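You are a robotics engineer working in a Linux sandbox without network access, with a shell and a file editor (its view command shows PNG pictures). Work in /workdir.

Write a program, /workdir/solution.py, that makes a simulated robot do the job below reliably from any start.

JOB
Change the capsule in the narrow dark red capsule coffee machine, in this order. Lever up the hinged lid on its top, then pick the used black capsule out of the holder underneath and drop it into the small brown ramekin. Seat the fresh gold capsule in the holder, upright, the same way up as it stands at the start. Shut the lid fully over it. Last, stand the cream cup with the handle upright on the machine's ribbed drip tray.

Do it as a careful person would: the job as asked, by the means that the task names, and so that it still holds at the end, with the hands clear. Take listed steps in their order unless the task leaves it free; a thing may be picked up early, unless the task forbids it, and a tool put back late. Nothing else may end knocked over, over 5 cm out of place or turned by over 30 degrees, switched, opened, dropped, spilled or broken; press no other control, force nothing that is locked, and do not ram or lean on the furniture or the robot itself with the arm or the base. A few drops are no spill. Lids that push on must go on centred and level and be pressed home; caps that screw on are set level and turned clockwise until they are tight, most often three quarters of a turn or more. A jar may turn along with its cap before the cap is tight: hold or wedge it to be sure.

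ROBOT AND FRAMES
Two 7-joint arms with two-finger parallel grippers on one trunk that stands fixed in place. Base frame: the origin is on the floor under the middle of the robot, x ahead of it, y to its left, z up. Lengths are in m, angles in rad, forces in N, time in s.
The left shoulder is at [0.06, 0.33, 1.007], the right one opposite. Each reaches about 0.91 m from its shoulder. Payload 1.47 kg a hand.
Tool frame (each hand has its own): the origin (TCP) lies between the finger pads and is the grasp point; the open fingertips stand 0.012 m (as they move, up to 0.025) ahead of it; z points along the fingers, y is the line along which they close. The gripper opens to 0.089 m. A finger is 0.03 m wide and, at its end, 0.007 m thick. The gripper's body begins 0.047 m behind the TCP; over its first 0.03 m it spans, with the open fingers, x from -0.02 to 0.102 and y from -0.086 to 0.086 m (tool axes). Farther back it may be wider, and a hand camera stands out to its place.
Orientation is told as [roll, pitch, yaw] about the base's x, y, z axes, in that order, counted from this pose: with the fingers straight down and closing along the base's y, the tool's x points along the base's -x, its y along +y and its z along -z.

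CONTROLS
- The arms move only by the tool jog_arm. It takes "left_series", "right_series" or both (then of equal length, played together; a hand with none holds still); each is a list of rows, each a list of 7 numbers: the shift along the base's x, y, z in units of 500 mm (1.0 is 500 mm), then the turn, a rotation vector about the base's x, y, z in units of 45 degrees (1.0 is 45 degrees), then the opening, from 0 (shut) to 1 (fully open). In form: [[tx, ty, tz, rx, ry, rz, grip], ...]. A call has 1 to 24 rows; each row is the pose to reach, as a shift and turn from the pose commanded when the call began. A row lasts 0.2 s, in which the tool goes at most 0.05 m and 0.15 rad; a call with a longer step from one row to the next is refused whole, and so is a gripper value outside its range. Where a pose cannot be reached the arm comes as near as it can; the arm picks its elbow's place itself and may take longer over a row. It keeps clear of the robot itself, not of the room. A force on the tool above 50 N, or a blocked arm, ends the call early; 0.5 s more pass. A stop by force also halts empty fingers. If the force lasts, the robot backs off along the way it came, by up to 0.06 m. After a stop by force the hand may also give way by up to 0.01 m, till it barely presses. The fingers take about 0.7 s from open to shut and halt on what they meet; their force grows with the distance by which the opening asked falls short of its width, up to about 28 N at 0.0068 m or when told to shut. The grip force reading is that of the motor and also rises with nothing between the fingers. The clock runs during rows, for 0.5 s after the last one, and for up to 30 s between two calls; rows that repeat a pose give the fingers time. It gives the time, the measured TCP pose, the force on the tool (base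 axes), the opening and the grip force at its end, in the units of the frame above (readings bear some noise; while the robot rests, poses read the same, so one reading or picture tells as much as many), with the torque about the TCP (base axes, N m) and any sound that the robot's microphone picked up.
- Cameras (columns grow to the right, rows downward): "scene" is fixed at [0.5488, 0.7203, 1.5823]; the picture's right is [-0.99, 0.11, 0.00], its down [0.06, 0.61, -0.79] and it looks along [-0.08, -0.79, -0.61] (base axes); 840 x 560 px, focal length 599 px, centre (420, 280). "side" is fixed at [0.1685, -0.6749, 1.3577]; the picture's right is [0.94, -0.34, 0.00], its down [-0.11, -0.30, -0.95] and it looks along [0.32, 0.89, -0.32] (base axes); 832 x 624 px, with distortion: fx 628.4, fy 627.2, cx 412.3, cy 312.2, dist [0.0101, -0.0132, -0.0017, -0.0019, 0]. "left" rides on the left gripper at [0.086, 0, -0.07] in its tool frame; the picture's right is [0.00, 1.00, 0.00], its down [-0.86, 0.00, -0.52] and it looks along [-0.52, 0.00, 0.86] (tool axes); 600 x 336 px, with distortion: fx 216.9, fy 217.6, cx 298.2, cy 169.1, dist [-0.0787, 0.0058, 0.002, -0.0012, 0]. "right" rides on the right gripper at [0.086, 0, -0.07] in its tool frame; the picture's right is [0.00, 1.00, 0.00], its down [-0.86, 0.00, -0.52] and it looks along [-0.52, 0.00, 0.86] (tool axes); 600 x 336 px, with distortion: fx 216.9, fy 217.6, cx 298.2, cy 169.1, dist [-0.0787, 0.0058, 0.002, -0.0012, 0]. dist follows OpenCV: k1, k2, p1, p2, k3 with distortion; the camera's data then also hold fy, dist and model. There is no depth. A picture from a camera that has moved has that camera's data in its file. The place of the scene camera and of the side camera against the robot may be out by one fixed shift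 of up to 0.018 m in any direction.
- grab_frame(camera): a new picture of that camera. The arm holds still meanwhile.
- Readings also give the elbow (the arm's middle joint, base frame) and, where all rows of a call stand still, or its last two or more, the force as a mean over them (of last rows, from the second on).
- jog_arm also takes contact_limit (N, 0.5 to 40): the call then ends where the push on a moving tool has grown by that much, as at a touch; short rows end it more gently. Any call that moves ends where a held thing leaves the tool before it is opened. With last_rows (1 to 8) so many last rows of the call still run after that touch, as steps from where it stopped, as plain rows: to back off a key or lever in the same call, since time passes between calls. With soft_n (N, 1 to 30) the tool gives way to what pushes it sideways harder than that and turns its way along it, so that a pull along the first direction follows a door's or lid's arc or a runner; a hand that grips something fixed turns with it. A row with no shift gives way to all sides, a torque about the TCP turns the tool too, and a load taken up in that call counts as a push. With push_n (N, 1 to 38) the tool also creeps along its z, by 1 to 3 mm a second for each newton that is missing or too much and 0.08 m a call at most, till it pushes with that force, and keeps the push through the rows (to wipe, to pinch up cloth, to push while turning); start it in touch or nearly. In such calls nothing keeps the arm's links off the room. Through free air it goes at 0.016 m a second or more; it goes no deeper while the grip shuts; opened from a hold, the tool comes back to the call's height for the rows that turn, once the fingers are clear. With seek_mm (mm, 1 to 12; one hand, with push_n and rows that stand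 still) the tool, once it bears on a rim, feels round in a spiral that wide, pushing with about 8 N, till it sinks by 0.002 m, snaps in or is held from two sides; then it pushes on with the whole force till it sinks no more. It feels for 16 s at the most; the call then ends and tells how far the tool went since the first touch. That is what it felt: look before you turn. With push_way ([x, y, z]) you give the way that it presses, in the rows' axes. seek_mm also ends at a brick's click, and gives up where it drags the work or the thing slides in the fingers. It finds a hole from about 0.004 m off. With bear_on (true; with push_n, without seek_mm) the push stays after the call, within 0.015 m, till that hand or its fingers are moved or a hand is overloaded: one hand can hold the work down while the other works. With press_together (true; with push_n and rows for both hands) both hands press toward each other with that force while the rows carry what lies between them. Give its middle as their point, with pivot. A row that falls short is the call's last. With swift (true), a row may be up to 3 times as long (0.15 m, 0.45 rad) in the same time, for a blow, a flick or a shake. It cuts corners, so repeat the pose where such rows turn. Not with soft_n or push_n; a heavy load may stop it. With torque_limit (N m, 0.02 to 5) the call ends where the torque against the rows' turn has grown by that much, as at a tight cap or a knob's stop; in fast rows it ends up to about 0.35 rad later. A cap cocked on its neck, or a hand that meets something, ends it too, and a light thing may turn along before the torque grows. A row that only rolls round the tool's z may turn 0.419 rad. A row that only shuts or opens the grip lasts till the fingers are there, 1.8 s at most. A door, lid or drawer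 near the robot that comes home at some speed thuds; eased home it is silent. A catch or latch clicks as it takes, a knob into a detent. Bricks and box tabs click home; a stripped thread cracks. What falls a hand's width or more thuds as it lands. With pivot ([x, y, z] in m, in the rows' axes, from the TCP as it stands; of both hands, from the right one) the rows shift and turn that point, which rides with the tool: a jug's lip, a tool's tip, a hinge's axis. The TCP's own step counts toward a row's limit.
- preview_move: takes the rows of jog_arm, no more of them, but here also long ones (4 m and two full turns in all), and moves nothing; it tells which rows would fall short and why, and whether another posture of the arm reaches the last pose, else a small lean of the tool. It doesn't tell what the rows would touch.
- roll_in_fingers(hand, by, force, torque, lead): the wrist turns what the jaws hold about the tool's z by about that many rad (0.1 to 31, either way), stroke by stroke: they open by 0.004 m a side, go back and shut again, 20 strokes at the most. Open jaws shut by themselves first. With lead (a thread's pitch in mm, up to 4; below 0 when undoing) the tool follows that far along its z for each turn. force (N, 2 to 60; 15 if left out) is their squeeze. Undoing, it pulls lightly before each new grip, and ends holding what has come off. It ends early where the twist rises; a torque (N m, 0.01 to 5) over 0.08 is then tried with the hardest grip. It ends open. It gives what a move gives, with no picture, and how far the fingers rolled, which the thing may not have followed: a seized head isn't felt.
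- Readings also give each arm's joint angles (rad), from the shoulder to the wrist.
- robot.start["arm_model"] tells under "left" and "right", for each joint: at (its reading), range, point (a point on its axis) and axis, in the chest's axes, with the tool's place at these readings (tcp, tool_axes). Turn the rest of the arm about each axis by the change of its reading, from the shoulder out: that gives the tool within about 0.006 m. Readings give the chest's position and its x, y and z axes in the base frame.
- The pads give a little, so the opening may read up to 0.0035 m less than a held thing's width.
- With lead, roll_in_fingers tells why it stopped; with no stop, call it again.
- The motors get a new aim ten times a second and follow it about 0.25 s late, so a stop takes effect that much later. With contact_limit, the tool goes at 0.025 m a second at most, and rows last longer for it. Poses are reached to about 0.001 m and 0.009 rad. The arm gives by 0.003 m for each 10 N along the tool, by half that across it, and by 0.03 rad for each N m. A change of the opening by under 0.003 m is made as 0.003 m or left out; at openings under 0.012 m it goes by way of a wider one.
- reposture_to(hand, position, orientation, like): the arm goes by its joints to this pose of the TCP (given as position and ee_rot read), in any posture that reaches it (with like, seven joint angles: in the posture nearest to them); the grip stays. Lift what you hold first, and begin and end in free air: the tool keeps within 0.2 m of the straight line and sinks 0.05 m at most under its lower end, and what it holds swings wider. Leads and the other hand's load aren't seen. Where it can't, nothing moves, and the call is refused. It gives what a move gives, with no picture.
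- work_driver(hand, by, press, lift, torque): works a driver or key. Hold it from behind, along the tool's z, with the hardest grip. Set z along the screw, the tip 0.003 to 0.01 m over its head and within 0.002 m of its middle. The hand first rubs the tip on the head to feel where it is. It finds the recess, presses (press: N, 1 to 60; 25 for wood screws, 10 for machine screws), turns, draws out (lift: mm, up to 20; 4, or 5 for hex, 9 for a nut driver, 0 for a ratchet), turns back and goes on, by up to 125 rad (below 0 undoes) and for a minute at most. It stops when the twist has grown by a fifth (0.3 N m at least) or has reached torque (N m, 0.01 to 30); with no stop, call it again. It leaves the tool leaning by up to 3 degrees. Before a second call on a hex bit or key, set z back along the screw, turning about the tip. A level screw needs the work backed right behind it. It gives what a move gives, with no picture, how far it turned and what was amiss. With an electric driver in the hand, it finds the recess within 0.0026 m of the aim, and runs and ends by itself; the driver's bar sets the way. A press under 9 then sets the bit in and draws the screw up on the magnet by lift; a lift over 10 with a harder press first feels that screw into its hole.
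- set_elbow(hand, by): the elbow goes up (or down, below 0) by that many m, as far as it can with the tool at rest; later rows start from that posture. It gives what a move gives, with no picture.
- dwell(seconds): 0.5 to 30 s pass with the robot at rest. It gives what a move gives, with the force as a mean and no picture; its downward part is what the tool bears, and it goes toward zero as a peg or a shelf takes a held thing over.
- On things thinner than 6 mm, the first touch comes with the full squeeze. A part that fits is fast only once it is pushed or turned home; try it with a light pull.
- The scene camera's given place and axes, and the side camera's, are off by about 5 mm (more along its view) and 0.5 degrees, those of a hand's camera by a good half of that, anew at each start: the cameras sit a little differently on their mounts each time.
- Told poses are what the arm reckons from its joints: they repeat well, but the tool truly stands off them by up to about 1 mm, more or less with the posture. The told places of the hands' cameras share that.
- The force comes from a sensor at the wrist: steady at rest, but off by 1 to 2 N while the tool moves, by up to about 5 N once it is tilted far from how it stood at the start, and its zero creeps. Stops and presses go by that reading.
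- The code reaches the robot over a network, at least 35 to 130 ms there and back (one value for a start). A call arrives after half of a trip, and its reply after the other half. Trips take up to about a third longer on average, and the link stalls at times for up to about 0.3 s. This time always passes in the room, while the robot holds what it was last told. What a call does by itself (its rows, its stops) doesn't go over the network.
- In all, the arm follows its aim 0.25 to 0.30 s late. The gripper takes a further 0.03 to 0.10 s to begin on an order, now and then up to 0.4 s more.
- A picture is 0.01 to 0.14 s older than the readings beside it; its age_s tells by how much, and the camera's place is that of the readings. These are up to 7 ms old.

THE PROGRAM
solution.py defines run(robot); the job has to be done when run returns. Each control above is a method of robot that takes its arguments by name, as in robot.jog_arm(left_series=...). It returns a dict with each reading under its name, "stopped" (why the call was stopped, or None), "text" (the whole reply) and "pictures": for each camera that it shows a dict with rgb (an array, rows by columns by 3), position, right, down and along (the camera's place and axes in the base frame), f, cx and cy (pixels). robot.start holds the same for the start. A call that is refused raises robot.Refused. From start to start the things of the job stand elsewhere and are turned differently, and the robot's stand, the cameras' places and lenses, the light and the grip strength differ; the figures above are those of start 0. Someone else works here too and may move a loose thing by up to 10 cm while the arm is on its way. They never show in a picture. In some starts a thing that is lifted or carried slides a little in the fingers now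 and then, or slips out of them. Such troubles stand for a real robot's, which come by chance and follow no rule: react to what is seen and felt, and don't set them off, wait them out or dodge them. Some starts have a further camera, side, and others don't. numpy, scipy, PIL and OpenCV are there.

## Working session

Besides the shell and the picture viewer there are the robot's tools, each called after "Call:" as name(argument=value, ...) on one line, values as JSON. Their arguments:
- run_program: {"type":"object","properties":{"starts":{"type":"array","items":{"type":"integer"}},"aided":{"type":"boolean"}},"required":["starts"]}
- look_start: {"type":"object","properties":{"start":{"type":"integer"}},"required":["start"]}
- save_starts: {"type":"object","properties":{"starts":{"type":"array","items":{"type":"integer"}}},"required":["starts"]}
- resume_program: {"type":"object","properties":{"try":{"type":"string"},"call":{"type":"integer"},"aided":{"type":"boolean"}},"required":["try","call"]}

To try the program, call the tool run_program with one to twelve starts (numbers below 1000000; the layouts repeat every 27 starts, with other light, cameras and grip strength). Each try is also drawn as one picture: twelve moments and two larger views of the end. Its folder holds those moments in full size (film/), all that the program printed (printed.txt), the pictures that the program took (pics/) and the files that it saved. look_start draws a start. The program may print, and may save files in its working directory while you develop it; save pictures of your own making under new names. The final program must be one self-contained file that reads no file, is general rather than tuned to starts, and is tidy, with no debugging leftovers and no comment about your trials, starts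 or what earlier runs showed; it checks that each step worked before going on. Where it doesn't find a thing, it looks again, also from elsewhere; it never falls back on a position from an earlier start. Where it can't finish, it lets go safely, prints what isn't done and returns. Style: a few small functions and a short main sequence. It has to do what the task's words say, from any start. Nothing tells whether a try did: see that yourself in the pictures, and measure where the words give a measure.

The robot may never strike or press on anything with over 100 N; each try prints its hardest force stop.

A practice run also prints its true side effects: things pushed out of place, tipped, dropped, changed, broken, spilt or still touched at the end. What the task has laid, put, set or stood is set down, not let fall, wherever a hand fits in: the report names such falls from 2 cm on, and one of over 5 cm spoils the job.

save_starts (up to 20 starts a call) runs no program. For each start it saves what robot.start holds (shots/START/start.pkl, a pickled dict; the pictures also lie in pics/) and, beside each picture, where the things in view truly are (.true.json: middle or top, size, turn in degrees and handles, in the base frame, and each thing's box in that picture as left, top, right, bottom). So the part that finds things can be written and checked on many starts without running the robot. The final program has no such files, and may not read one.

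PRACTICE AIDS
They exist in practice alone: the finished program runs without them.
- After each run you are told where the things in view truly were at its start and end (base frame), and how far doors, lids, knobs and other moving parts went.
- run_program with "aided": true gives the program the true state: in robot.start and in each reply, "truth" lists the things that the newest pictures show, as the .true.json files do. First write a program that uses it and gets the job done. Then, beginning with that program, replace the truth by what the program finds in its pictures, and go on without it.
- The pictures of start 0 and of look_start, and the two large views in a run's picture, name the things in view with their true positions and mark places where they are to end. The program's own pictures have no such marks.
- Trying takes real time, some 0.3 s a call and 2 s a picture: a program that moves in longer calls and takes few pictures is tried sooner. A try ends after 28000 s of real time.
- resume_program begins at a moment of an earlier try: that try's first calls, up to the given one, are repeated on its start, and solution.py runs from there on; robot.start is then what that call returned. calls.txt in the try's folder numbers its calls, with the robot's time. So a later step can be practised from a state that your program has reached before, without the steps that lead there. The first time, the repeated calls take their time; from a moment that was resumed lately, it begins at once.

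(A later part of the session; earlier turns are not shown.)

```bash
cd /workdir && ls && wc -l src/*.py && cat mk.sh && cat src/a_base.py
```

```text
__pycache__
cap.py
data.py
devlib.py
e.py
ed.py
geo.py
kin.py
lg.sh
lst.py
mk.sh
mont.py
old
pics
pl.py
plan_test.py
runs
shots
show.py
solution.py
src
start0
t.py
t_a.py
t_b.py
t_c.py
t_g.py
t_h.py
t_i.py
t_k.py
t_l.py
t_lid.py
t_m.py
t_p.py
t_u.py
t_v.py
t_v2.py
tab.py
tr.py
v
  180 src/a_base.py
  114 src/b_room.py
   90 src/c_find.py
  170 src/c_mod.py
  121 src/c_view.py
  500 src/d_steps.py
   10 src/x_fault.py
    9 src/x_resume.py
   79 src/z_dev.py
 1273 total
cd /workdir/src; ALL="a_base.py b_room.py c_view.py c_mod.py c_find.py d_steps.py"
case $1 in dev) cat $ALL z_dev.py $2;; final) cat $ALL;; esac > ../solution.py; cd ..; python3 -m py_compile solution.py
"""Changes the capsule in the coffee machine and stands the cup on its drip tray.

Lengths are in m and angles in degrees. The machine's frame has its origin under the middle of
the capsule holder, u toward the wall and v to the left; heights count from the floor.
A pose is a vector: the TCP's x, y, z, then the angles that `axes` takes.
"""
from contextlib import suppress
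from functools import cache
from itertools import chain, islice, product

import cv2
import numpy as np
from scipy.optimize import least_squares
from scipy.spatial.distance import cdist
from scipy.spatial.transform import Rotation

COUNTER, TRAY, HOLDER_FLOOR, HOLDER_TOP = .86, .88, 1.065, 1.08
HINGE, BAR = np.array([.043, 0, 1.092]), np.array([-.113, 0, .006])
LID_OPEN = 80
RAMEKIN_RADIUS, RAMEKIN_HEIGHT = .041, .042
DISH_RADIUS, DISH_HEIGHT = .07, .021
CUP_RADIUS, CUP_HEIGHT, HANDLE_REACH = .0475, .077, .085
FULL_GAP, FINGERTIP = .089, .025
UP = np.array([0., 0, 1])


class Stuck(Exception):
    """A step cannot be done."""


# ---------------------------------------------------------------- poses and arms

def toward(yaw):
    return np.array([np.cos(np.radians(yaw)), np.sin(np.radians(yaw)), 0])


def wrap(angle):
    return (angle + 180) % 360 - 180


def apart(one, other):
    """The level distance between two places; infinite if either is unknown."""
    return np.inf if one is None or other is None else np.linalg.norm(one[:2] - other[:2])


def pose(point, yaw, tilt, roll=0, lean=0, slew=0):
    return np.r_[point, yaw, tilt, roll, lean, slew]


def axes(p):
    """Tool axes: fingers tilted toward yaw, leant sideways, rolled, and slewed about the closing line."""
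    yaw, tilt, roll, lean, slew = p[3:]
    return (Rotation.from_euler('ZXY', [yaw, lean, 180 - tilt], degrees=True)
            * Rotation.from_euler('ZY', [roll, slew], degrees=True)).as_matrix()


def shifted(p, by):
    return np.r_[p[:3] + by, p[3:]]


def backed(p, by):
    return shifted(p, -by * axes(p)[:, 2])


def between(path, step, turn):
    """The poses along a path after its first, at most step and turn apart."""
    poses = []
    for a, b in zip(path, path[1:]):
        change = b - a
        count = int(max(np.linalg.norm(change[:3]) / step, np.abs(change[3:]).sum() / turn)) + 1
        poses += [a + change * (k + 1) / count for k in range(count)]
    return poses


class Arm:
    def __init__(self, robot, side):
        self.robot, self.side, self.sign = robot, side, 1 if side == 'left' else -1
        self.shoulder = np.array([.06, .33 * self.sign, 1.007])
        self.rest = pose([.33, .28 * self.sign, 1.25], 15 * self.sign, 0)
        self.rest_joints = [.55 + .18 * self.sign, -.5, -.2 - .1 * self.sign, 1.64, -.1, 2., -2.55]
        self.read(robot.start)
        self.pose, self.aim = self.measured_pose([self.rest]), self.axes
        self.opening, self.clicked = FULL_GAP, False
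        self.load = None  # the middle of what the hand carries, in tool axes
        self.open_pictures, self.mount = [robot.start['pictures'][side]['rgb']], np.zeros(3)

    def read(self, reply):
        self.place = np.array(reply[self.side + '_position'])
        self.axes = Rotation.from_euler('xyz', reply[self.side + '_ee_rot']).as_matrix() * [-1, 1, -1]
        self.gap = reply[self.side + '_finger_gap']
        self.force = np.array(reply[self.side + '_ft_force'])
        self.joints = np.array(reply[self.side + '_joint angles'])

    def measured_pose(self, planned):
        """Where the tool is, told in angles near to those of the nearest planned pose."""
        def misfit(angles):
            return Rotation.from_matrix(axes(np.r_[0, 0, 0, angles]) @ self.axes.T).as_rotvec(degrees=True)

        angles = min((p[3:] for p in planned), key=lambda a: np.linalg.norm(misfit(a)))
        if np.linalg.norm(misfit(angles)) > 1:
            angles = least_squares(lambda a: np.r_[misfit(a), .02 * (a - angles)], angles).x
        return np.r_[self.place, angles]

    def bearing(self, point):
        """The direction in which a point lies from the shoulder."""
        return np.degrees(np.arctan2(*(point[:3] - self.shoulder)[1::-1]))

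    def wound(self, yaw, point):
        """A yaw, told within the full turn that the wrist can make at a point."""
        least = self.bearing(point) + 25 * self.sign - 40
        return least + (yaw - least) % 360

    def row(self, p):
        turn = Rotation.from_matrix(axes(p) @ self.aim.T).as_rotvec(degrees=True)
        return np.r_[(p[:3] - self.pose[:3]) / .5, turn / 45, self.opening / FULL_GAP].tolist()

    def spans(self, p):
        """Whether the wrist is neither too near to the shoulder nor too far from it."""
        return .25 < np.linalg.norm(backed(p, .247)[:3] - self.shoulder) < .69

    def reaches(self, path):
        """Whether the arm can follow a path from where it is."""
        if not all(map(self.spans, path)):
            return False
        path = path if len(path) < 12 else [*path[:2], *path[2:-1:len(path) // 8], path[-1]]
        rows = np.array([self.row(p) for p in between([self.pose, *path], .3, 45)])
        for before, turn in zip(rows[:, 3:6], rows[1:, 3:6]):
            long_way = turn * (1 - 8 / max(np.linalg.norm(turn), 1e-6))
            turn[:] = min(turn, long_way, key=lambda way: np.linalg.norm(way - before))
        preview = self.robot.preview_move(**{self.side + '_series': rows[-24:].tolist()})
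        return f'{self.side} hand would fall short' not in preview

    def move(self, *path, step=.04, loaded=False, **options):
        """Follows a path in rows of at most this step; returns why it ended early, or None."""
        poses = between([self.pose, *path], step, min(7.5, step * 400))
        while poses:
            part, poses = poses[:20], poses[20:]
            reply = self.robot.jog_arm(**{self.side + '_series': [self.row(p) for p in part]}, **options)
            self.read(reply)
            self.clicked |= 'click' in reply['text']
            self.pose, self.aim = part[-1], axes(part[-1])
            if reply['stopped'] or not loaded and np.linalg.norm(self.place - self.pose[:3]) > .005:
                self.pose = self.measured_pose(part)
                self.aim = self.axes
                return reply['stopped'] or 'fell short'
        return None

    def go(self, *path, **options):
        """Follows a path through free air."""
        trouble = self.move(*path, **options)
        if trouble == 'fell short':
            trouble = self.move(path[-1], **options)
        if trouble:
            raise Stuck(f'the {self.side} arm was stopped on its way ({trouble})')

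    def unwind(self):
        """Goes to the resting place by the joints, which undoes a twisted posture."""
        for rise in (0, .05, -.05, .1, -.1):
            goal = shifted(self.rest, rise * UP)
            with suppress(self.robot.Refused):
                self.read(self.robot.reposture_to(hand=self.side, position=goal[:3].tolist(), like=self.rest_joints,
                                                  orientation=[0, 0, float(np.radians(goal[3]))]))
                self.pose, self.aim = goal, axes(goal)
                return

    def touch(self, target, force=2.5):
        """Creeps toward a pose, and tries once more if stopped far from it; tells whether the hand met something."""
        stopped = self.move(target, step=.003, contact_limit=force)
        if stopped and np.linalg.norm(self.place - target[:3]) > .017:
            stopped = self.move(target, step=.003, contact_limit=force)
        if self.load is not None and self.gap < .003:
            raise Stuck('the load has slipped from the fingers')
        return stopped is not None

    def fingers(self, opening):
        self.opening = opening
        self.move(self.pose, loaded=True)
        return self.gap
```

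```bash
cd /workdir && cat src/b_room.py src/d_steps.py
```

```text
# ---------------------------------------------------------------- the room and the way through it

def box_points(x0, x1, y, z0, z1, spacing=.03):
    return list(product(*(np.linspace(a, b, int((b - a) / spacing) + 2) for a, b in ((x0, x1), (-y, y), (z0, z1)))))


@cache
def hand_points(opening):
    """In tool axes: knuckles, body, motor box, camera, wrist and, if an opening is given, the fingers."""
    boxes = [(-.018, .018, .048 + .43 * opening, -.07, -.03), (-.033, .033, .045, -.17, -.08),
             (-.057, -.035, .02, -.13, -.09), (.076, .106, .022, -.1, -.073), (-.04, .04, .04, -.29, -.17)]
    if opening:
        boxes.append((-.015, .015, opening / 2 + .008, -.02, FINGERTIP - 1.6 * opening ** 2, .012))
    return np.array([point for box in boxes for point in box_points(*box)])


def hand_at(p, opening=0):
    return p[:3] + hand_points(opening) @ axes(p).T


# In the machine's frame: counter, tray, body, head, spout, the lid shut and open, and the strips
# along the wall on both sides, where other appliances stand.
FIXED = np.array([
    [(-.32, -2, 0), (.4, 2, COUNTER)], [(-.071, -.06, 0), (.05, .06, TRAY)], [(.04, -.06, 0), (.3, .06, 1.09)],
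    [(-.044, -.048, 1.025), (.05, .048, 1.11)], [(-.014, -.014, 1.01), (.014, .014, 1.03)],
    [(-.074, -.035, 1.09), (0, .035, 1.105)], [(.015, -.045, 1.09), (.075, .045, 1.215)],
    [(-.055, -2, 0), (.4, -.215, 1.2)], [(-.02, .19, 0), (.4, 2, 1.3)]])


class Room:
    """The two arms and where the things were last seen."""

    def __init__(self, robot):
        self.robot = robot
        self.arms = Arm(robot, 'left'), Arm(robot, 'right')
        self.origin = self.yaw = self.views = None
        self.ramekin = self.dish = self.cup = self.handle = None
        self.lid, self.failed_grasps = 0, []

    def at(self, u, v, z):
        return self.origin + u * toward(self.yaw) + v * toward(self.yaw + 90) + z * UP

    def local(self, points):
        return (points - self.origin) @ np.array([toward(self.yaw), toward(self.yaw + 90), UP]).T

    def arms_by_distance(self, point):
        return sorted(self.arms, key=lambda arm: apart(arm.shoulder, point))

    def clearance(self, points, ignore=''):
        """The least distance from the points to the furniture, the ramekin, the cup and the rim of the dish."""
        local = self.local(points)[:, None]
        least = np.linalg.norm(local - np.clip(local, FIXED[:, 0], FIXED[:, 1]), axis=2).min()
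        handle = None if self.cup is None else self.cup + .065 * toward(self.handle)
        for name, foot, radius, height in (
                ('ramekin', self.ramekin, RAMEKIN_RADIUS, RAMEKIN_HEIGHT), ('dish', self.dish, DISH_RADIUS, DISH_HEIGHT),
                ('cup', self.cup, CUP_RADIUS, CUP_HEIGHT), ('cup', handle, .02, CUP_HEIGHT)):
            if foot is not None and name not in ignore:
                beside = np.linalg.norm((points - foot)[:, :2], axis=1) - radius
                above = points[:, 2] - foot[2] - height
                least = min(least, np.hypot(beside if name == 'dish' else beside.clip(0), above.clip(0)).min())
        return least

    def hand_clearance(self, poses, opening=0, ignore=''):
        return self.clearance(np.concatenate([hand_at(p, opening) for p in poses]), ignore)

    def hand_clear(self, *poses, margin=.008, **options):
        return all(self.hand_clearance([p], **options) > margin for p in poses)

    def way_clear(self, *path, **options):
        return self.hand_clear(*between(path, .03, 15), **options)


def first_reached(arm, paths):
    """The first of the paths that the arm can follow from where it is, or None."""
    return next((path for path in paths if arm.reaches(path)), None)


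def gate_to(room, p, opening):
    """A pose well above or in front of this one, with the clearest way to it."""
    u, v, z = room.local(p[:3])
    gates = [np.r_[room.at(min(u, front), v, max(z, height)), p[3:]]
             for front, height in ((-.15, 1.06), (-.15, 1.), (u, 1.06), (-.2, 1.06), (-.15, z))]
    return max(gates, key=lambda gate: min(room.hand_clearance(between([p, gate], .025, 15), opening), .01))


def withdraw(room, arm):
    """Brings a hand that is free of the work to its resting place."""
    if np.linalg.norm(arm.pose[:3] - arm.rest[:3]) < .01:
        return
    if room.origin is not None:
        arm.move(gate_to(room, arm.pose, arm.opening))
    if arm.reaches([arm.rest]):
        arm.move(arm.rest)
    else:
        arm.move(np.r_[arm.rest[:2] + .3 * (arm.pose[:2] - arm.rest[:2]), max(arm.pose[2], 1.15), arm.pose[3:]])
    if np.abs(arm.joints - arm.rest_joints).max() > .8 or np.linalg.norm(arm.place - arm.rest[:3]) > .01:
        arm.unwind()


def make_room(room, arm):
    withdraw(room, room.arms[arm.side == 'left'])


def approach(room, arm, goal, opening=FULL_GAP):
    """Takes an empty hand to a pose, by way of its resting place if it cannot go there directly."""
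    make_room(room, arm)
    if not (room.way_clear(arm.pose, goal, opening=max(opening, arm.opening)) and arm.reaches([goal])):
        withdraw(room, arm)
    arm.opening = opening
    if not room.way_clear(arm.pose, goal, opening=opening):
        arm.go(gate_to(room, goal, opening))
    arm.go(goal)


# ---------------------------------------------------------------- the lid

def bar_pose(room, arm, angle):
    """The pinch on the lid's bar, with the wrist slewed toward the arm's own side."""
    bar = HINGE + Rotation.from_euler('y', angle, degrees=True).apply(BAR)
    return backed(pose(room.at(*bar), room.yaw, 93 - .51 * angle, -90 * arm.sign, slew=25), .012)


def swing_lid(room, arm, angle):
    angles = np.linspace(room.lid, angle, int(abs(angle - room.lid) / 8) + 2)
    arm.move(*[bar_pose(room, arm, a) for a in angles[1:]], step=.013, loaded=True)
    room.lid = angle


def pinch_bar(room, arm):
    grasp = bar_pose(room, arm, room.lid)
    withdraw(room, arm)
    arm.opening = .032
    arm.go(backed(grasp, .09), backed(grasp, .035))
    arm.go(grasp, step=.01, contact_limit=5)
    arm.fingers(.016)
    if not .005 < arm.fingers(0) < .016:
        raise Stuck('the fingers missed the bar of the lid')


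def release_bar(arm):
    arm.fingers(.032)
    arm.go(backed(arm.pose, .07), step=.02)


def touch_tray(room, arm, lifter):
    """Sets shut fingers on a front corner of the drip tray; returns the pose from which they came."""
    tip = room.at(-.055, .04 * arm.sign, TRAY)
    angles = [*product((28, 22, 35), (40, 30, 50), (15, 45, 75)), *product((55, 50), (10, 25, 40), (90, 120))]
    presses = [backed(pose(tip, room.yaw - arm.sign * yaw, tilt, -arm.sign * roll), FINGERTIP + .004)
               for tilt, yaw, roll in angles]
    paths = ([shifted(p, .1 * UP - .09 * toward(p[3])), shifted(p, .025 * UP), p] for p in presses
             if cdist(hand_at(p), hand_at(bar_pose(room, lifter, 0))).min() > .015)
    path = first_reached(arm, (path for path in paths if room.way_clear(*path, margin=.005)))
    if path is None:
        raise Stuck('no way to hold the machine down')
    arm.opening = 0
    arm.go(*path[:2])
    if not arm.touch(shifted(path[2], -.015 * UP), 4):
        raise Stuck('the drip tray was not felt')
    return path[0]


def pull_bar(arm, force):
    """Pulls the pinched bar upward with up to this force; returns the height by which it has come along."""
    start = arm.place[2]
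    for _ in range(14):
        stopped = arm.move(shifted(arm.pose, .005 * UP + .0003 * arm.force * [1, 1, 0]), loaded=True)
        if stopped or arm.force[2] < -force or arm.gap < .004 or arm.place[2] > start + .014:
            break
    return arm.place[2] - start


def release_catch(room, lifter, holder):
    """The machine is lighter than its catch is stiff, so one hand bears on it while the other pulls."""
    pinch, shut = lifter.pose, lifter.place[2]
    for _ in range(3):
        holder.move(*[holder.pose] * 10, loaded=True, push_n=28, push_way=[0, 0, -1], bear_on=True)
        if pull_bar(lifter, 45) > .014 and lifter.gap > .004:
            room.lid += np.degrees(np.arcsin((lifter.place[2] - shut) / -BAR[0]))
            return
        lifter.move(pinch, step=.01, loaded=True)
        room.robot.set_elbow(hand=lifter.side, by=-.025)
    raise Stuck('the catch of the lid does not give')


def open_lid(room):
    lifter, holder = room.arms_by_distance(room.origin)
    look_at_front(room)
    if room.lid < LID_OPEN:
        withdraw(room, lifter)
        way_back = touch_tray(room, holder, lifter)
        pinch_bar(room, lifter)
        if room.lid == 0:
            release_catch(room, lifter, holder)
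        swing_lid(room, lifter, LID_OPEN)
        release_bar(lifter)
        holder.move(shifted(holder.pose, .04 * UP), step=.008)
        holder.go(way_back)
        look_at_front(room)
    return room.lid == LID_OPEN


def shut_lid(room):
    arm = room.arms_by_distance(room.origin)[0]
    look_at_front(room)
    pinch_bar(room, arm)
    arm.clicked = False
    swing_lid(room, arm, min(room.lid, 8))
    for angle in range(int(room.lid) - 4, -24, -2):
        if arm.move(bar_pose(room, arm, angle), loaded=True) or arm.clicked or arm.force[2] > 44:
            break
    arm.move(bar_pose(room, arm, 0), step=.01, loaded=True)
    latched = arm.clicked or pull_bar(arm, 5) < .014 and arm.gap > .004
    release_bar(arm)
    look_at_front(room)
    return latched and room.lid == 0


# ---------------------------------------------------------------- the capsules

CAPSULE_TILT, CAPSULE_MIDDLE, PINCH_HEIGHT = 30, .013, .008
SNUG_GAP, CAPSULE_GAP, WIDE_GAP = .028, .04, .05
LOW_CORNERS = np.array([.015, 0, FINGERTIP - .001])


def pinch_pose(foot, yaw, tilt, behind=.003):
    """The pose that has the lower corners of the fingertips a little above and behind a capsule's foot."""
    p = pose(foot + PINCH_HEIGHT * UP - behind * toward(yaw), yaw, tilt)
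    return shifted(p, -axes(p) @ LOW_CORNERS)


def over_holder(room, height, u=0, v=0):
    return pinch_pose(room.at(u, v, HOLDER_FLOOR + height), room.yaw, CAPSULE_TILT)


def holding(arm, point, yaw, tilt):
    """The pose in which the hand's load is at a point."""
    p = pose(point, yaw, tilt)
    return shifted(p, -axes(p) @ arm.load)


def grip(arm, point, least, most):
    """Shuts the fingers on a thing at this point, whose width has to lie between the bounds."""
    if not least < arm.fingers(0) < most:
        raise Stuck('the fingers have missed')
    arm.load = (point - arm.place) @ arm.axes


def release(arm, opening):
    arm.fingers(opening)
    arm.load = None


def look_into_holder(room, arm):
    """Measures the machine's place from above the holder; returns that view and the capsule in it, or None."""
    approach(room, arm, over_holder(room, .074, -.03))
    view = hand_view(arm)
    fit_machine(room, view, HOLDER_EDGES)
    middle = room.at(0, 0, HOLDER_FLOOR) + turned((.006, .014), (.006, .02))
    return view, next((capsule for capsule in (USED, FRESH) if view.share(capsule.colour, middle[None])[0] > .4), None)


def take_from_holder(room, arm):
    """The open fingers feel for the holder's rim, then narrow so that they fit in beside the capsule."""
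    arm.opening = CAPSULE_GAP
    arm.go(over_holder(room, .022, .001))
    arm.touch(over_holder(room, 0, .001))
    arm.go(shifted(arm.pose, .003 * UP))
    arm.fingers(SNUG_GAP)
    if arm.touch(over_holder(room, .001, .001)):
        arm.go(shifted(arm.pose, .001 * UP))
    grip(arm, room.at(0, 0, HOLDER_FLOOR + CAPSULE_MIDDLE), .015, .039)
    arm.go(over_holder(room, .016), over_holder(room, .032), over_holder(room, .032, -.095), step=.015)


def capsule_grasps(room, arm, body, foot, heading):
    """Poses in which to take a capsule from the counter; the first for a lying one serves to stand it up."""
    if body is not LYING:
        yaws = sorted(arm.bearing(foot) + arm.sign * np.arange(0, 91, 10), key=lambda yaw: abs(yaw - room.yaw))
        return [pinch_pose(foot, yaw, tilt) for tilt, yaw in product((CAPSULE_TILT, 45, 55, 10), yaws)]
    ways = chain(product((0,), (35, 20)), product((180, 90, 270, 45, 135, 225, 315, 0), (20, 0, 35, 50)))
    return [pinch_pose(foot, arm.wound(heading + turn, foot), tilt, .015 - tilt / 5000 - .007 * toward(turn)[0])
            for turn, tilt in ways]


def way_to_capsule(room, arms, opening, *attitude):
    """The first of the arms that can get at a capsule, and its path; grasps like those that failed come last."""
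    def failures(p):
        return sum(apart(p, other) < .02 and abs(p[3:] - other[3:]).sum() < 30 for other in room.failed_grasps)

    for arm in arms:
        make_room(room, arm)
        paths = ([backed(shifted(p, .04 * UP), .04), shifted(p, .025 * UP), p]
                 for p in sorted(capsule_grasps(room, arm, *attitude), key=failures))
        path = first_reached(arm, (path for path in paths if room.way_clear(*path, opening=opening, margin=.005)))
        if path:
            return arm, path
    raise Stuck('the capsule is out of reach')


def pick_up(room, arms, capsule, body, foot, heading):
    """Feels for the ground beside a capsule and takes it; returns the arm that holds it."""
    opening = CAPSULE_GAP if body is STANDING else WIDE_GAP
    arm, (near, above, grasp) = way_to_capsule(room, arms, opening, body, foot, heading)
    approach(room, arm, near, opening)
    arm.go(above)
    if not shows_at(capsule, hand_view(arm), foot):
        raise Stuck(f'the {capsule.name} has been moved')
    room.failed_grasps.append(grasp)
    arm.touch(shifted(grasp, -.015 * UP))
    ground = arm.place[2] - grasp[2] + PINCH_HEIGHT
    if ground > .01:
        raise Stuck(f'something is in the way of the {capsule.name}')
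    arm.go(shifted(arm.pose, (.003 if body is LYING else PINCH_HEIGHT) * UP))
    grip(arm, foot + (ground + CAPSULE_MIDDLE) * UP, .019, .042)
    arm.go(shifted(arm.pose, .015 * UP), step=.015)
    room.failed_grasps.clear()
    return arm


def low_way(room, *poses):
    """The poses, brought to the lowest height at which a held capsule touches nothing on the way through them."""
    for height in np.arange(.93, 1.06, .008):
        stops = [np.r_[p[:2], height, p[3:]] for p in poses]
        way = between([stops[0], *stops], .03, 15)
        if room.hand_clear(*way, opening=CAPSULE_GAP) and room.clearance(np.array(way)[:, :3] - .02 * UP) > .03:
            return stops
    return None


def set_down_paths(room, arm, tilts, turn):
    """Ways to free spots at an easy distance; a hand that has to tilt backward turns first."""
    spots = [room.at(u, v, COUNTER) for u, v in product((-.15, -.19), np.arange(-.3, .31, .05))]
    spots = sorted((spot for spot in spots if room.clearance(spot[None] + .07 * UP) > .069),
                   key=lambda spot: abs(apart(spot, arm.shoulder) - .63))
    for tilt, spot, angle in product(tilts, spots, (20, 50, 80)):
        yaw = arm.wound(arm.bearing(spot) + arm.sign * angle + turn, spot)
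        down = holding(arm, spot + .032 * UP, yaw, tilt)
        way = room.hand_clear(down, opening=WIDE_GAP) and low_way(room, arm.pose, pose(down[:3], yaw, max(tilt, 0)), down)
        if way:
            yield [*way, down]


def set_down(room, arm, tilts, turn=0):
    """Puts a held capsule down at a free spot in front of the machine, with the hand turned by so much."""
    path = first_reached(arm, set_down_paths(room, arm, tilts, turn))
    if path is None:
        raise Stuck('no place to put the capsule down')
    arm.go(*path, step=.025)
    arm.touch(shifted(arm.pose, -.025 * UP))
    release(arm, WIDE_GAP)
    arm.go(backed(shifted(arm.pose, .01 * UP), .06), step=.015)
    arm.move(shifted(path[1], .06 * UP))


def drop_paths(room, arm):
    """Ways to bring a held capsule into the ramekin, with the fingertips hardly below its rim."""
    bearing = arm.bearing(room.ramekin)
    yaws = sorted(np.arange(-15, 91, 15) * arm.sign + bearing, key=lambda yaw: abs(yaw - room.yaw))
    for height, tilt, yaw in product((.037, .048), (30, 20, 40, 50), yaws):
        p = pose(room.ramekin + height * UP, yaw, tilt)
        drop = shifted(p, -axes(p) @ LOW_CORNERS - axes(p) @ (arm.load - LOW_CORNERS) * [.5, .5, 0])
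        if room.hand_clear(drop, ignore='ramekin'):
            u, v, _ = room.local(drop[:3])
            way = low_way(room, arm.pose, np.r_[room.at(min(u, -.1), v, 0), drop[3:]], drop)
            if way:
                yield [*way, drop]


def drop_in_ramekin(room, arm):
    for _ in range(4):
        path = first_reached(arm, drop_paths(room, arm))
        if path is None:
            raise Stuck('the ramekin is out of reach')
        down, gate, above, drop = path
        arm.go(down, gate, above, step=.025)
        seen = locate(room, RAMEKIN, [hand_view(arm)], room.ramekin)
        if apart(seen, room.ramekin) < .012:
            arm.touch(shifted(drop, seen - room.ramekin))
            if shows_at(RAMEKIN, hand_view(arm), seen):
                release(arm, max(CAPSULE_GAP, arm.gap + .008))
                arm.go(shifted(above, .02 * UP), shifted(gate, .05 * UP), step=.025)
                return
            arm.go(above)
        arm.go(gate)
        room.ramekin = locate(room, RAMEKIN, survey(room))
        if room.ramekin is None:
            break
    raise Stuck('the ramekin is not where it was seen')


def lies_in_ramekin(room):
    view, room.ramekin = find(room, RAMEKIN, room.ramekin)
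    return shows_at(USED, view, room.ramekin, .02)


def remove_used_capsule(room):
    arm = room.arms_by_distance(room.origin)[0]
    if look_into_holder(room, arm)[1] is USED:
        take_from_holder(room, arm)
    elif lies_in_ramekin(room):
        return True
    else:
        body, foot, heading = examine(room, USED)
        arm = pick_up(room, room.arms_by_distance(foot), USED, body, foot, heading)
    drop_in_ramekin(room, arm)
    return lies_in_ramekin(room)


def lower_into_holder(room, arm):
    """Lowers the held capsule by touch, a little to the side where its flange meets the holder's rim."""
    front = over_holder(room, .032, -.095)
    way = low_way(room, arm.pose, front)
    if way is None:
        raise Stuck('no way to the holder')
    arm.go(*way, front, step=.03)
    arm.go(over_holder(room, .032), step=.02)
    fit_machine(room, hand_view(arm), HOLDER_EDGES)
    for u, v in ((0, 0), (.004, 0), (-.004, 0), (0, .003), (0, -.003)):
        arm.go(over_holder(room, .024, u, v))
        arm.touch(over_holder(room, -.005, u, v))
        if arm.place[2] < over_holder(room, .011)[2]:
            release(arm, arm.gap + .005)
            arm.go(over_holder(room, .024, u, v), step=.01)
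            return
        arm.go(over_holder(room, .024, u, v))
    raise Stuck('the fresh capsule does not go into the holder')


def stands_in_holder(room, view):
    """Whether the gold that shows above the holder's rim has the outline of a standing capsule."""
    _, within, beyond = capsule_outline(view, STANDING, np.r_[room.at(0, 0, HOLDER_FLOOR), 0])
    seen = beyond[:, 2] > HOLDER_FLOOR + .009

    def score(shifts):
        return view.share(GOLD, placed(within[seen], shifts)) - view.share(GOLD, placed(beyond[seen], shifts))

    return best(score, 0, (.004, .004, 0, 0), (.001, .001, 1, 1), 1)[1] > .6


def fetch_fresh_capsule(room, arms):
    """Tells whether the first arm holds the capsule as the holder needs it; else it is put down more handily."""
    body, foot, heading = examine(room, FRESH)
    arm = pick_up(room, arms, FRESH, body, foot, heading)
    yaw, tilt = arm.pose[3:5]
    turn = wrap(yaw - heading) if body is LYING else 0
    if body is STANDING and arm is arms[0] and abs(tilt - CAPSULE_TILT) < 5:
        return True
    if body is INVERTED or body is LYING and abs(turn) < 5 and tilt > 10:
        set_down(room, arm, (tilt - 80, tilt - 70), 180)
    else:
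        set_down(room, arm, [tilt], turn)
    return False


def seat_fresh_capsule(room):
    arms = room.arms_by_distance(room.origin)
    view, capsule = look_into_holder(room, arms[0])
    if capsule is None and fetch_fresh_capsule(room, arms):
        lower_into_holder(room, arms[0])
        view, capsule = look_into_holder(room, arms[0])
    if capsule is None or capsule is FRESH and stands_in_holder(room, view):
        return capsule is FRESH
    take_from_holder(room, arms[0])
    set_down(room, arms[0], [CAPSULE_TILT])
    return False


# ---------------------------------------------------------------- the cup

def rim_pose(foot, yaw, tilt, side):
    """The pinch on the cup's rim, on the left (side 1) or right (side -1) of the approach."""
    point = foot + .045 * toward(yaw + 90 * side) + (CUP_HEIGHT - .002) * UP - .01 * np.sin(np.radians(tilt)) * toward(yaw)
    return pose(point, yaw, tilt, lean=-7 * side)


def cup_points(foot):
    return np.array([foot + radius * toward(angle) + z * UP for angle in range(0, 360, 30)
                     for radius, z in ((.025, .008), (.04, .025), (CUP_RADIUS, .045), (CUP_RADIUS, CUP_HEIGHT))])


def handle_points(foot, handle):
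    return np.array([foot + reach * toward(handle) + z * UP for reach, z in ((.06, .025), (HANDLE_REACH, .045), (.08, .068))])


def cup_routes(room, foot, goal, gates):
    """Routes for the cup's foot, by one of the gates and if need be round the ramekin, the lowest first."""
    detours = [[]] + [[room.ramekin + .115 * toward(angle)] for angle in range(0, 360, 45)]
    for lift, detour, gate in product(COUNTER + np.array([.015, .035, .055]), detours, gates):
        stops = [np.r_[stop[:2], max(lift, stop[2] + .012)] for stop in (foot, *detour, gate)] + [goal + .012 * UP]
        route = np.array(between([stops[0], *stops], .025, 1))
        local = room.local(route)
        if local[1:, 0].min() > min(-.255, local[0, 0]) - .001 and all(room.clearance(cup_points(point), 'cup') > .01 for point in route[3:]):
            yield route


def cup_ways(room, cup, goal, gates, yaws, tilt, side):
    """Paths for the hand that carry a cup (foot, handle direction) to the goal."""
    foot, handle = cup
    ends = [(start, end) for start, end in yaws
            if abs(wrap(handle - start - 90 * side)) > 48
            and room.hand_clear(rim_pose(foot, start, tilt, side), rim_pose(goal, end, tilt, side), ignore='cup')
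            and room.clearance(handle_points(goal, handle + end - start), 'cup') > .007]
    for route in cup_routes(room, foot, goal, gates) if ends else ():
        for start, end in ends:
            turning = np.linspace(start, end, max(2, len(route) - 4))
            yaws = np.r_[turning, [end] * 4][:len(route)]
            hands = [rim_pose(point, yaw, tilt, side) for point, yaw in zip(route, yaws)]
            if room.hand_clear(*hands, ignore='cup') and all(
                    room.clearance(handle_points(point, handle + yaw - start), 'cup') > .007
                    for point, yaw in zip(route[3:], yaws[3:])):
                grasp = rim_pose(foot, start, tilt, side)
                yield [shifted(grasp, .045 * UP), grasp, *hands, rim_pose(goal, end, tilt, side)]


def ways_to_tray(room, arm, cup):
    goal = room.at(-.023, 0, TRAY)
    gates = [goal - .11 * toward(room.yaw - arm.sign * angle) for angle in (35, 65, 0, 90)]
    pairs = sorted(product(range(-60, 41, 10), (25, 35, 15, 45)), key=lambda pair: abs(pair[0]) + abs(pair[1] - 25))
    yaws = [(room.yaw - arm.sign * start, room.yaw - arm.sign * end) for start, end in pairs]
    yaws = [(start, end) for start, end in yaws if arm.sign * (start - arm.bearing(cup[0])) > -15
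            and arm.spans(rim_pose(cup[0], start, 50, -arm.sign))]
    return cup_ways(room, cup, goal, gates, yaws, 50, -arm.sign)


def ways_to_stage(room, arm):
    """Ways to stand the cup down where, and so turned that, it can be taken on to the tray."""
    spots = [room.at(u, arm.sign * v, COUNTER) for u, v in product((-.19, -.15, -.22), np.arange(0, .45, .05))]
    spots = [spot for spot in spots if np.linalg.norm((spot - arm.shoulder)[:2]) > .43]
    turns = [wrap(room.yaw - arm.sign * angle - room.handle) for angle in (150, 195, 240)]
    for spot, turn in product(sorted(spots, key=lambda spot: np.linalg.norm(spot - room.cup)), sorted(turns, key=abs)):
        middles = arm.bearing(room.cup) + arm.sign * np.array([90, 110, 70, 130, 150])
        yaws = [(middle - turn / 2, middle + turn / 2) for middle in middles]
        for side in (1, -1):
            way = next(cup_ways(room, (room.cup, room.handle), spot, [spot], yaws, 0, side), None)
            if way and next(ways_to_tray(room, arm, (spot, room.handle + turn)), None):
                yield way


def carry_cup(room, arm, path):
    above, grasp, *carry, place = path
    arm.opening = .032
    arm.go(shifted(above, .03 * UP), above)
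    if not shows_at(CUP, hand_view(arm), room.cup):
        raise Stuck('the cup has been moved')
    if arm.touch(grasp, 3) and arm.place[2] > grasp[2] + .005:
        raise Stuck('something is in the way of the cup')
    grip(arm, room.cup, .003, .02)
    arm.go(*carry, step=.03)
    arm.touch(shifted(place, -.01 * UP), 3)
    room.cup, room.handle = arm.place + arm.axes @ arm.load, room.handle + place[3] - grasp[3]
    release(arm, .026)
    arm.go(backed(arm.pose, .07), step=.015)


def stands_on_tray(room):
    return shows_at(CUP, look_at_front(room), room.at(-.023, 0, TRAY), .02)


def serve_cup(room):
    if stands_on_tray(room):
        return True
    _, room.ramekin = find(room, RAMEKIN, room.ramekin)
    find_cup(room, room.cup)
    arm = room.arms_by_distance(room.cup)[0]
    make_room(room, arm)
    path = first_reached(arm, chain(ways_to_tray(room, arm, (room.cup, room.handle)), ways_to_stage(room, arm)))
    if path is None:
        raise Stuck('no way to carry the cup')
    carry_cup(room, arm, path)
    return stands_on_tray(room)


# ---------------------------------------------------------------- the job

def let_go(room, arm):
    """Sets down what a hand still holds, opens it and takes it out of the way."""
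    if arm.load is not None and arm.gap > .003:
        u, v, z = room.local(arm.pose[:3])
        if z > HOLDER_TOP:
            arm.move(*[np.r_[room.at(min(u, limit), v, 1.137), arm.pose[3:]] for limit in (u, -.13)], step=.015)
        arm.move(np.r_[arm.pose[:2], COUNTER, arm.pose[3:]], step=.005, contact_limit=2)
    if arm.opening == 0 and arm.gap > .003:
        arm.fingers(arm.gap + .02)
    arm.load = None
    if arm.opening < FULL_GAP:
        arm.move(backed(arm.pose, .06), step=.015)
    withdraw(room, arm)


def persevere(room, step):
    """Repeats a step, after a look round from changing places, till it tells that it is done."""
    for aside in (0, 0, .1, -.1, 0, .05, -.05, 0, .1, -.1):
        try:
            look_round(room, aside)
            if step(room):
                return True
        except (Stuck, room.robot.Refused) as trouble:
            print(f'{step.__name__}: {trouble}')
            for arm in sorted(room.arms, key=lambda arm: -arm.place[2]):
                with suppress(room.robot.Refused):
                    let_go(room, arm)
    return False


def run(robot):
    room = Room(robot)
    steps = [open_lid, remove_used_capsule, seat_fresh_capsule, shut_lid, serve_cup]
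    while steps and persevere(room, steps[0]):
        steps.pop(0)
    for arm in room.arms:
        with suppress(robot.Refused):
            withdraw(room, arm)
    print('Not done: ' + ', '.join(step.__name__.replace('_', ' ') for step in steps) if steps else 'Done.')
```

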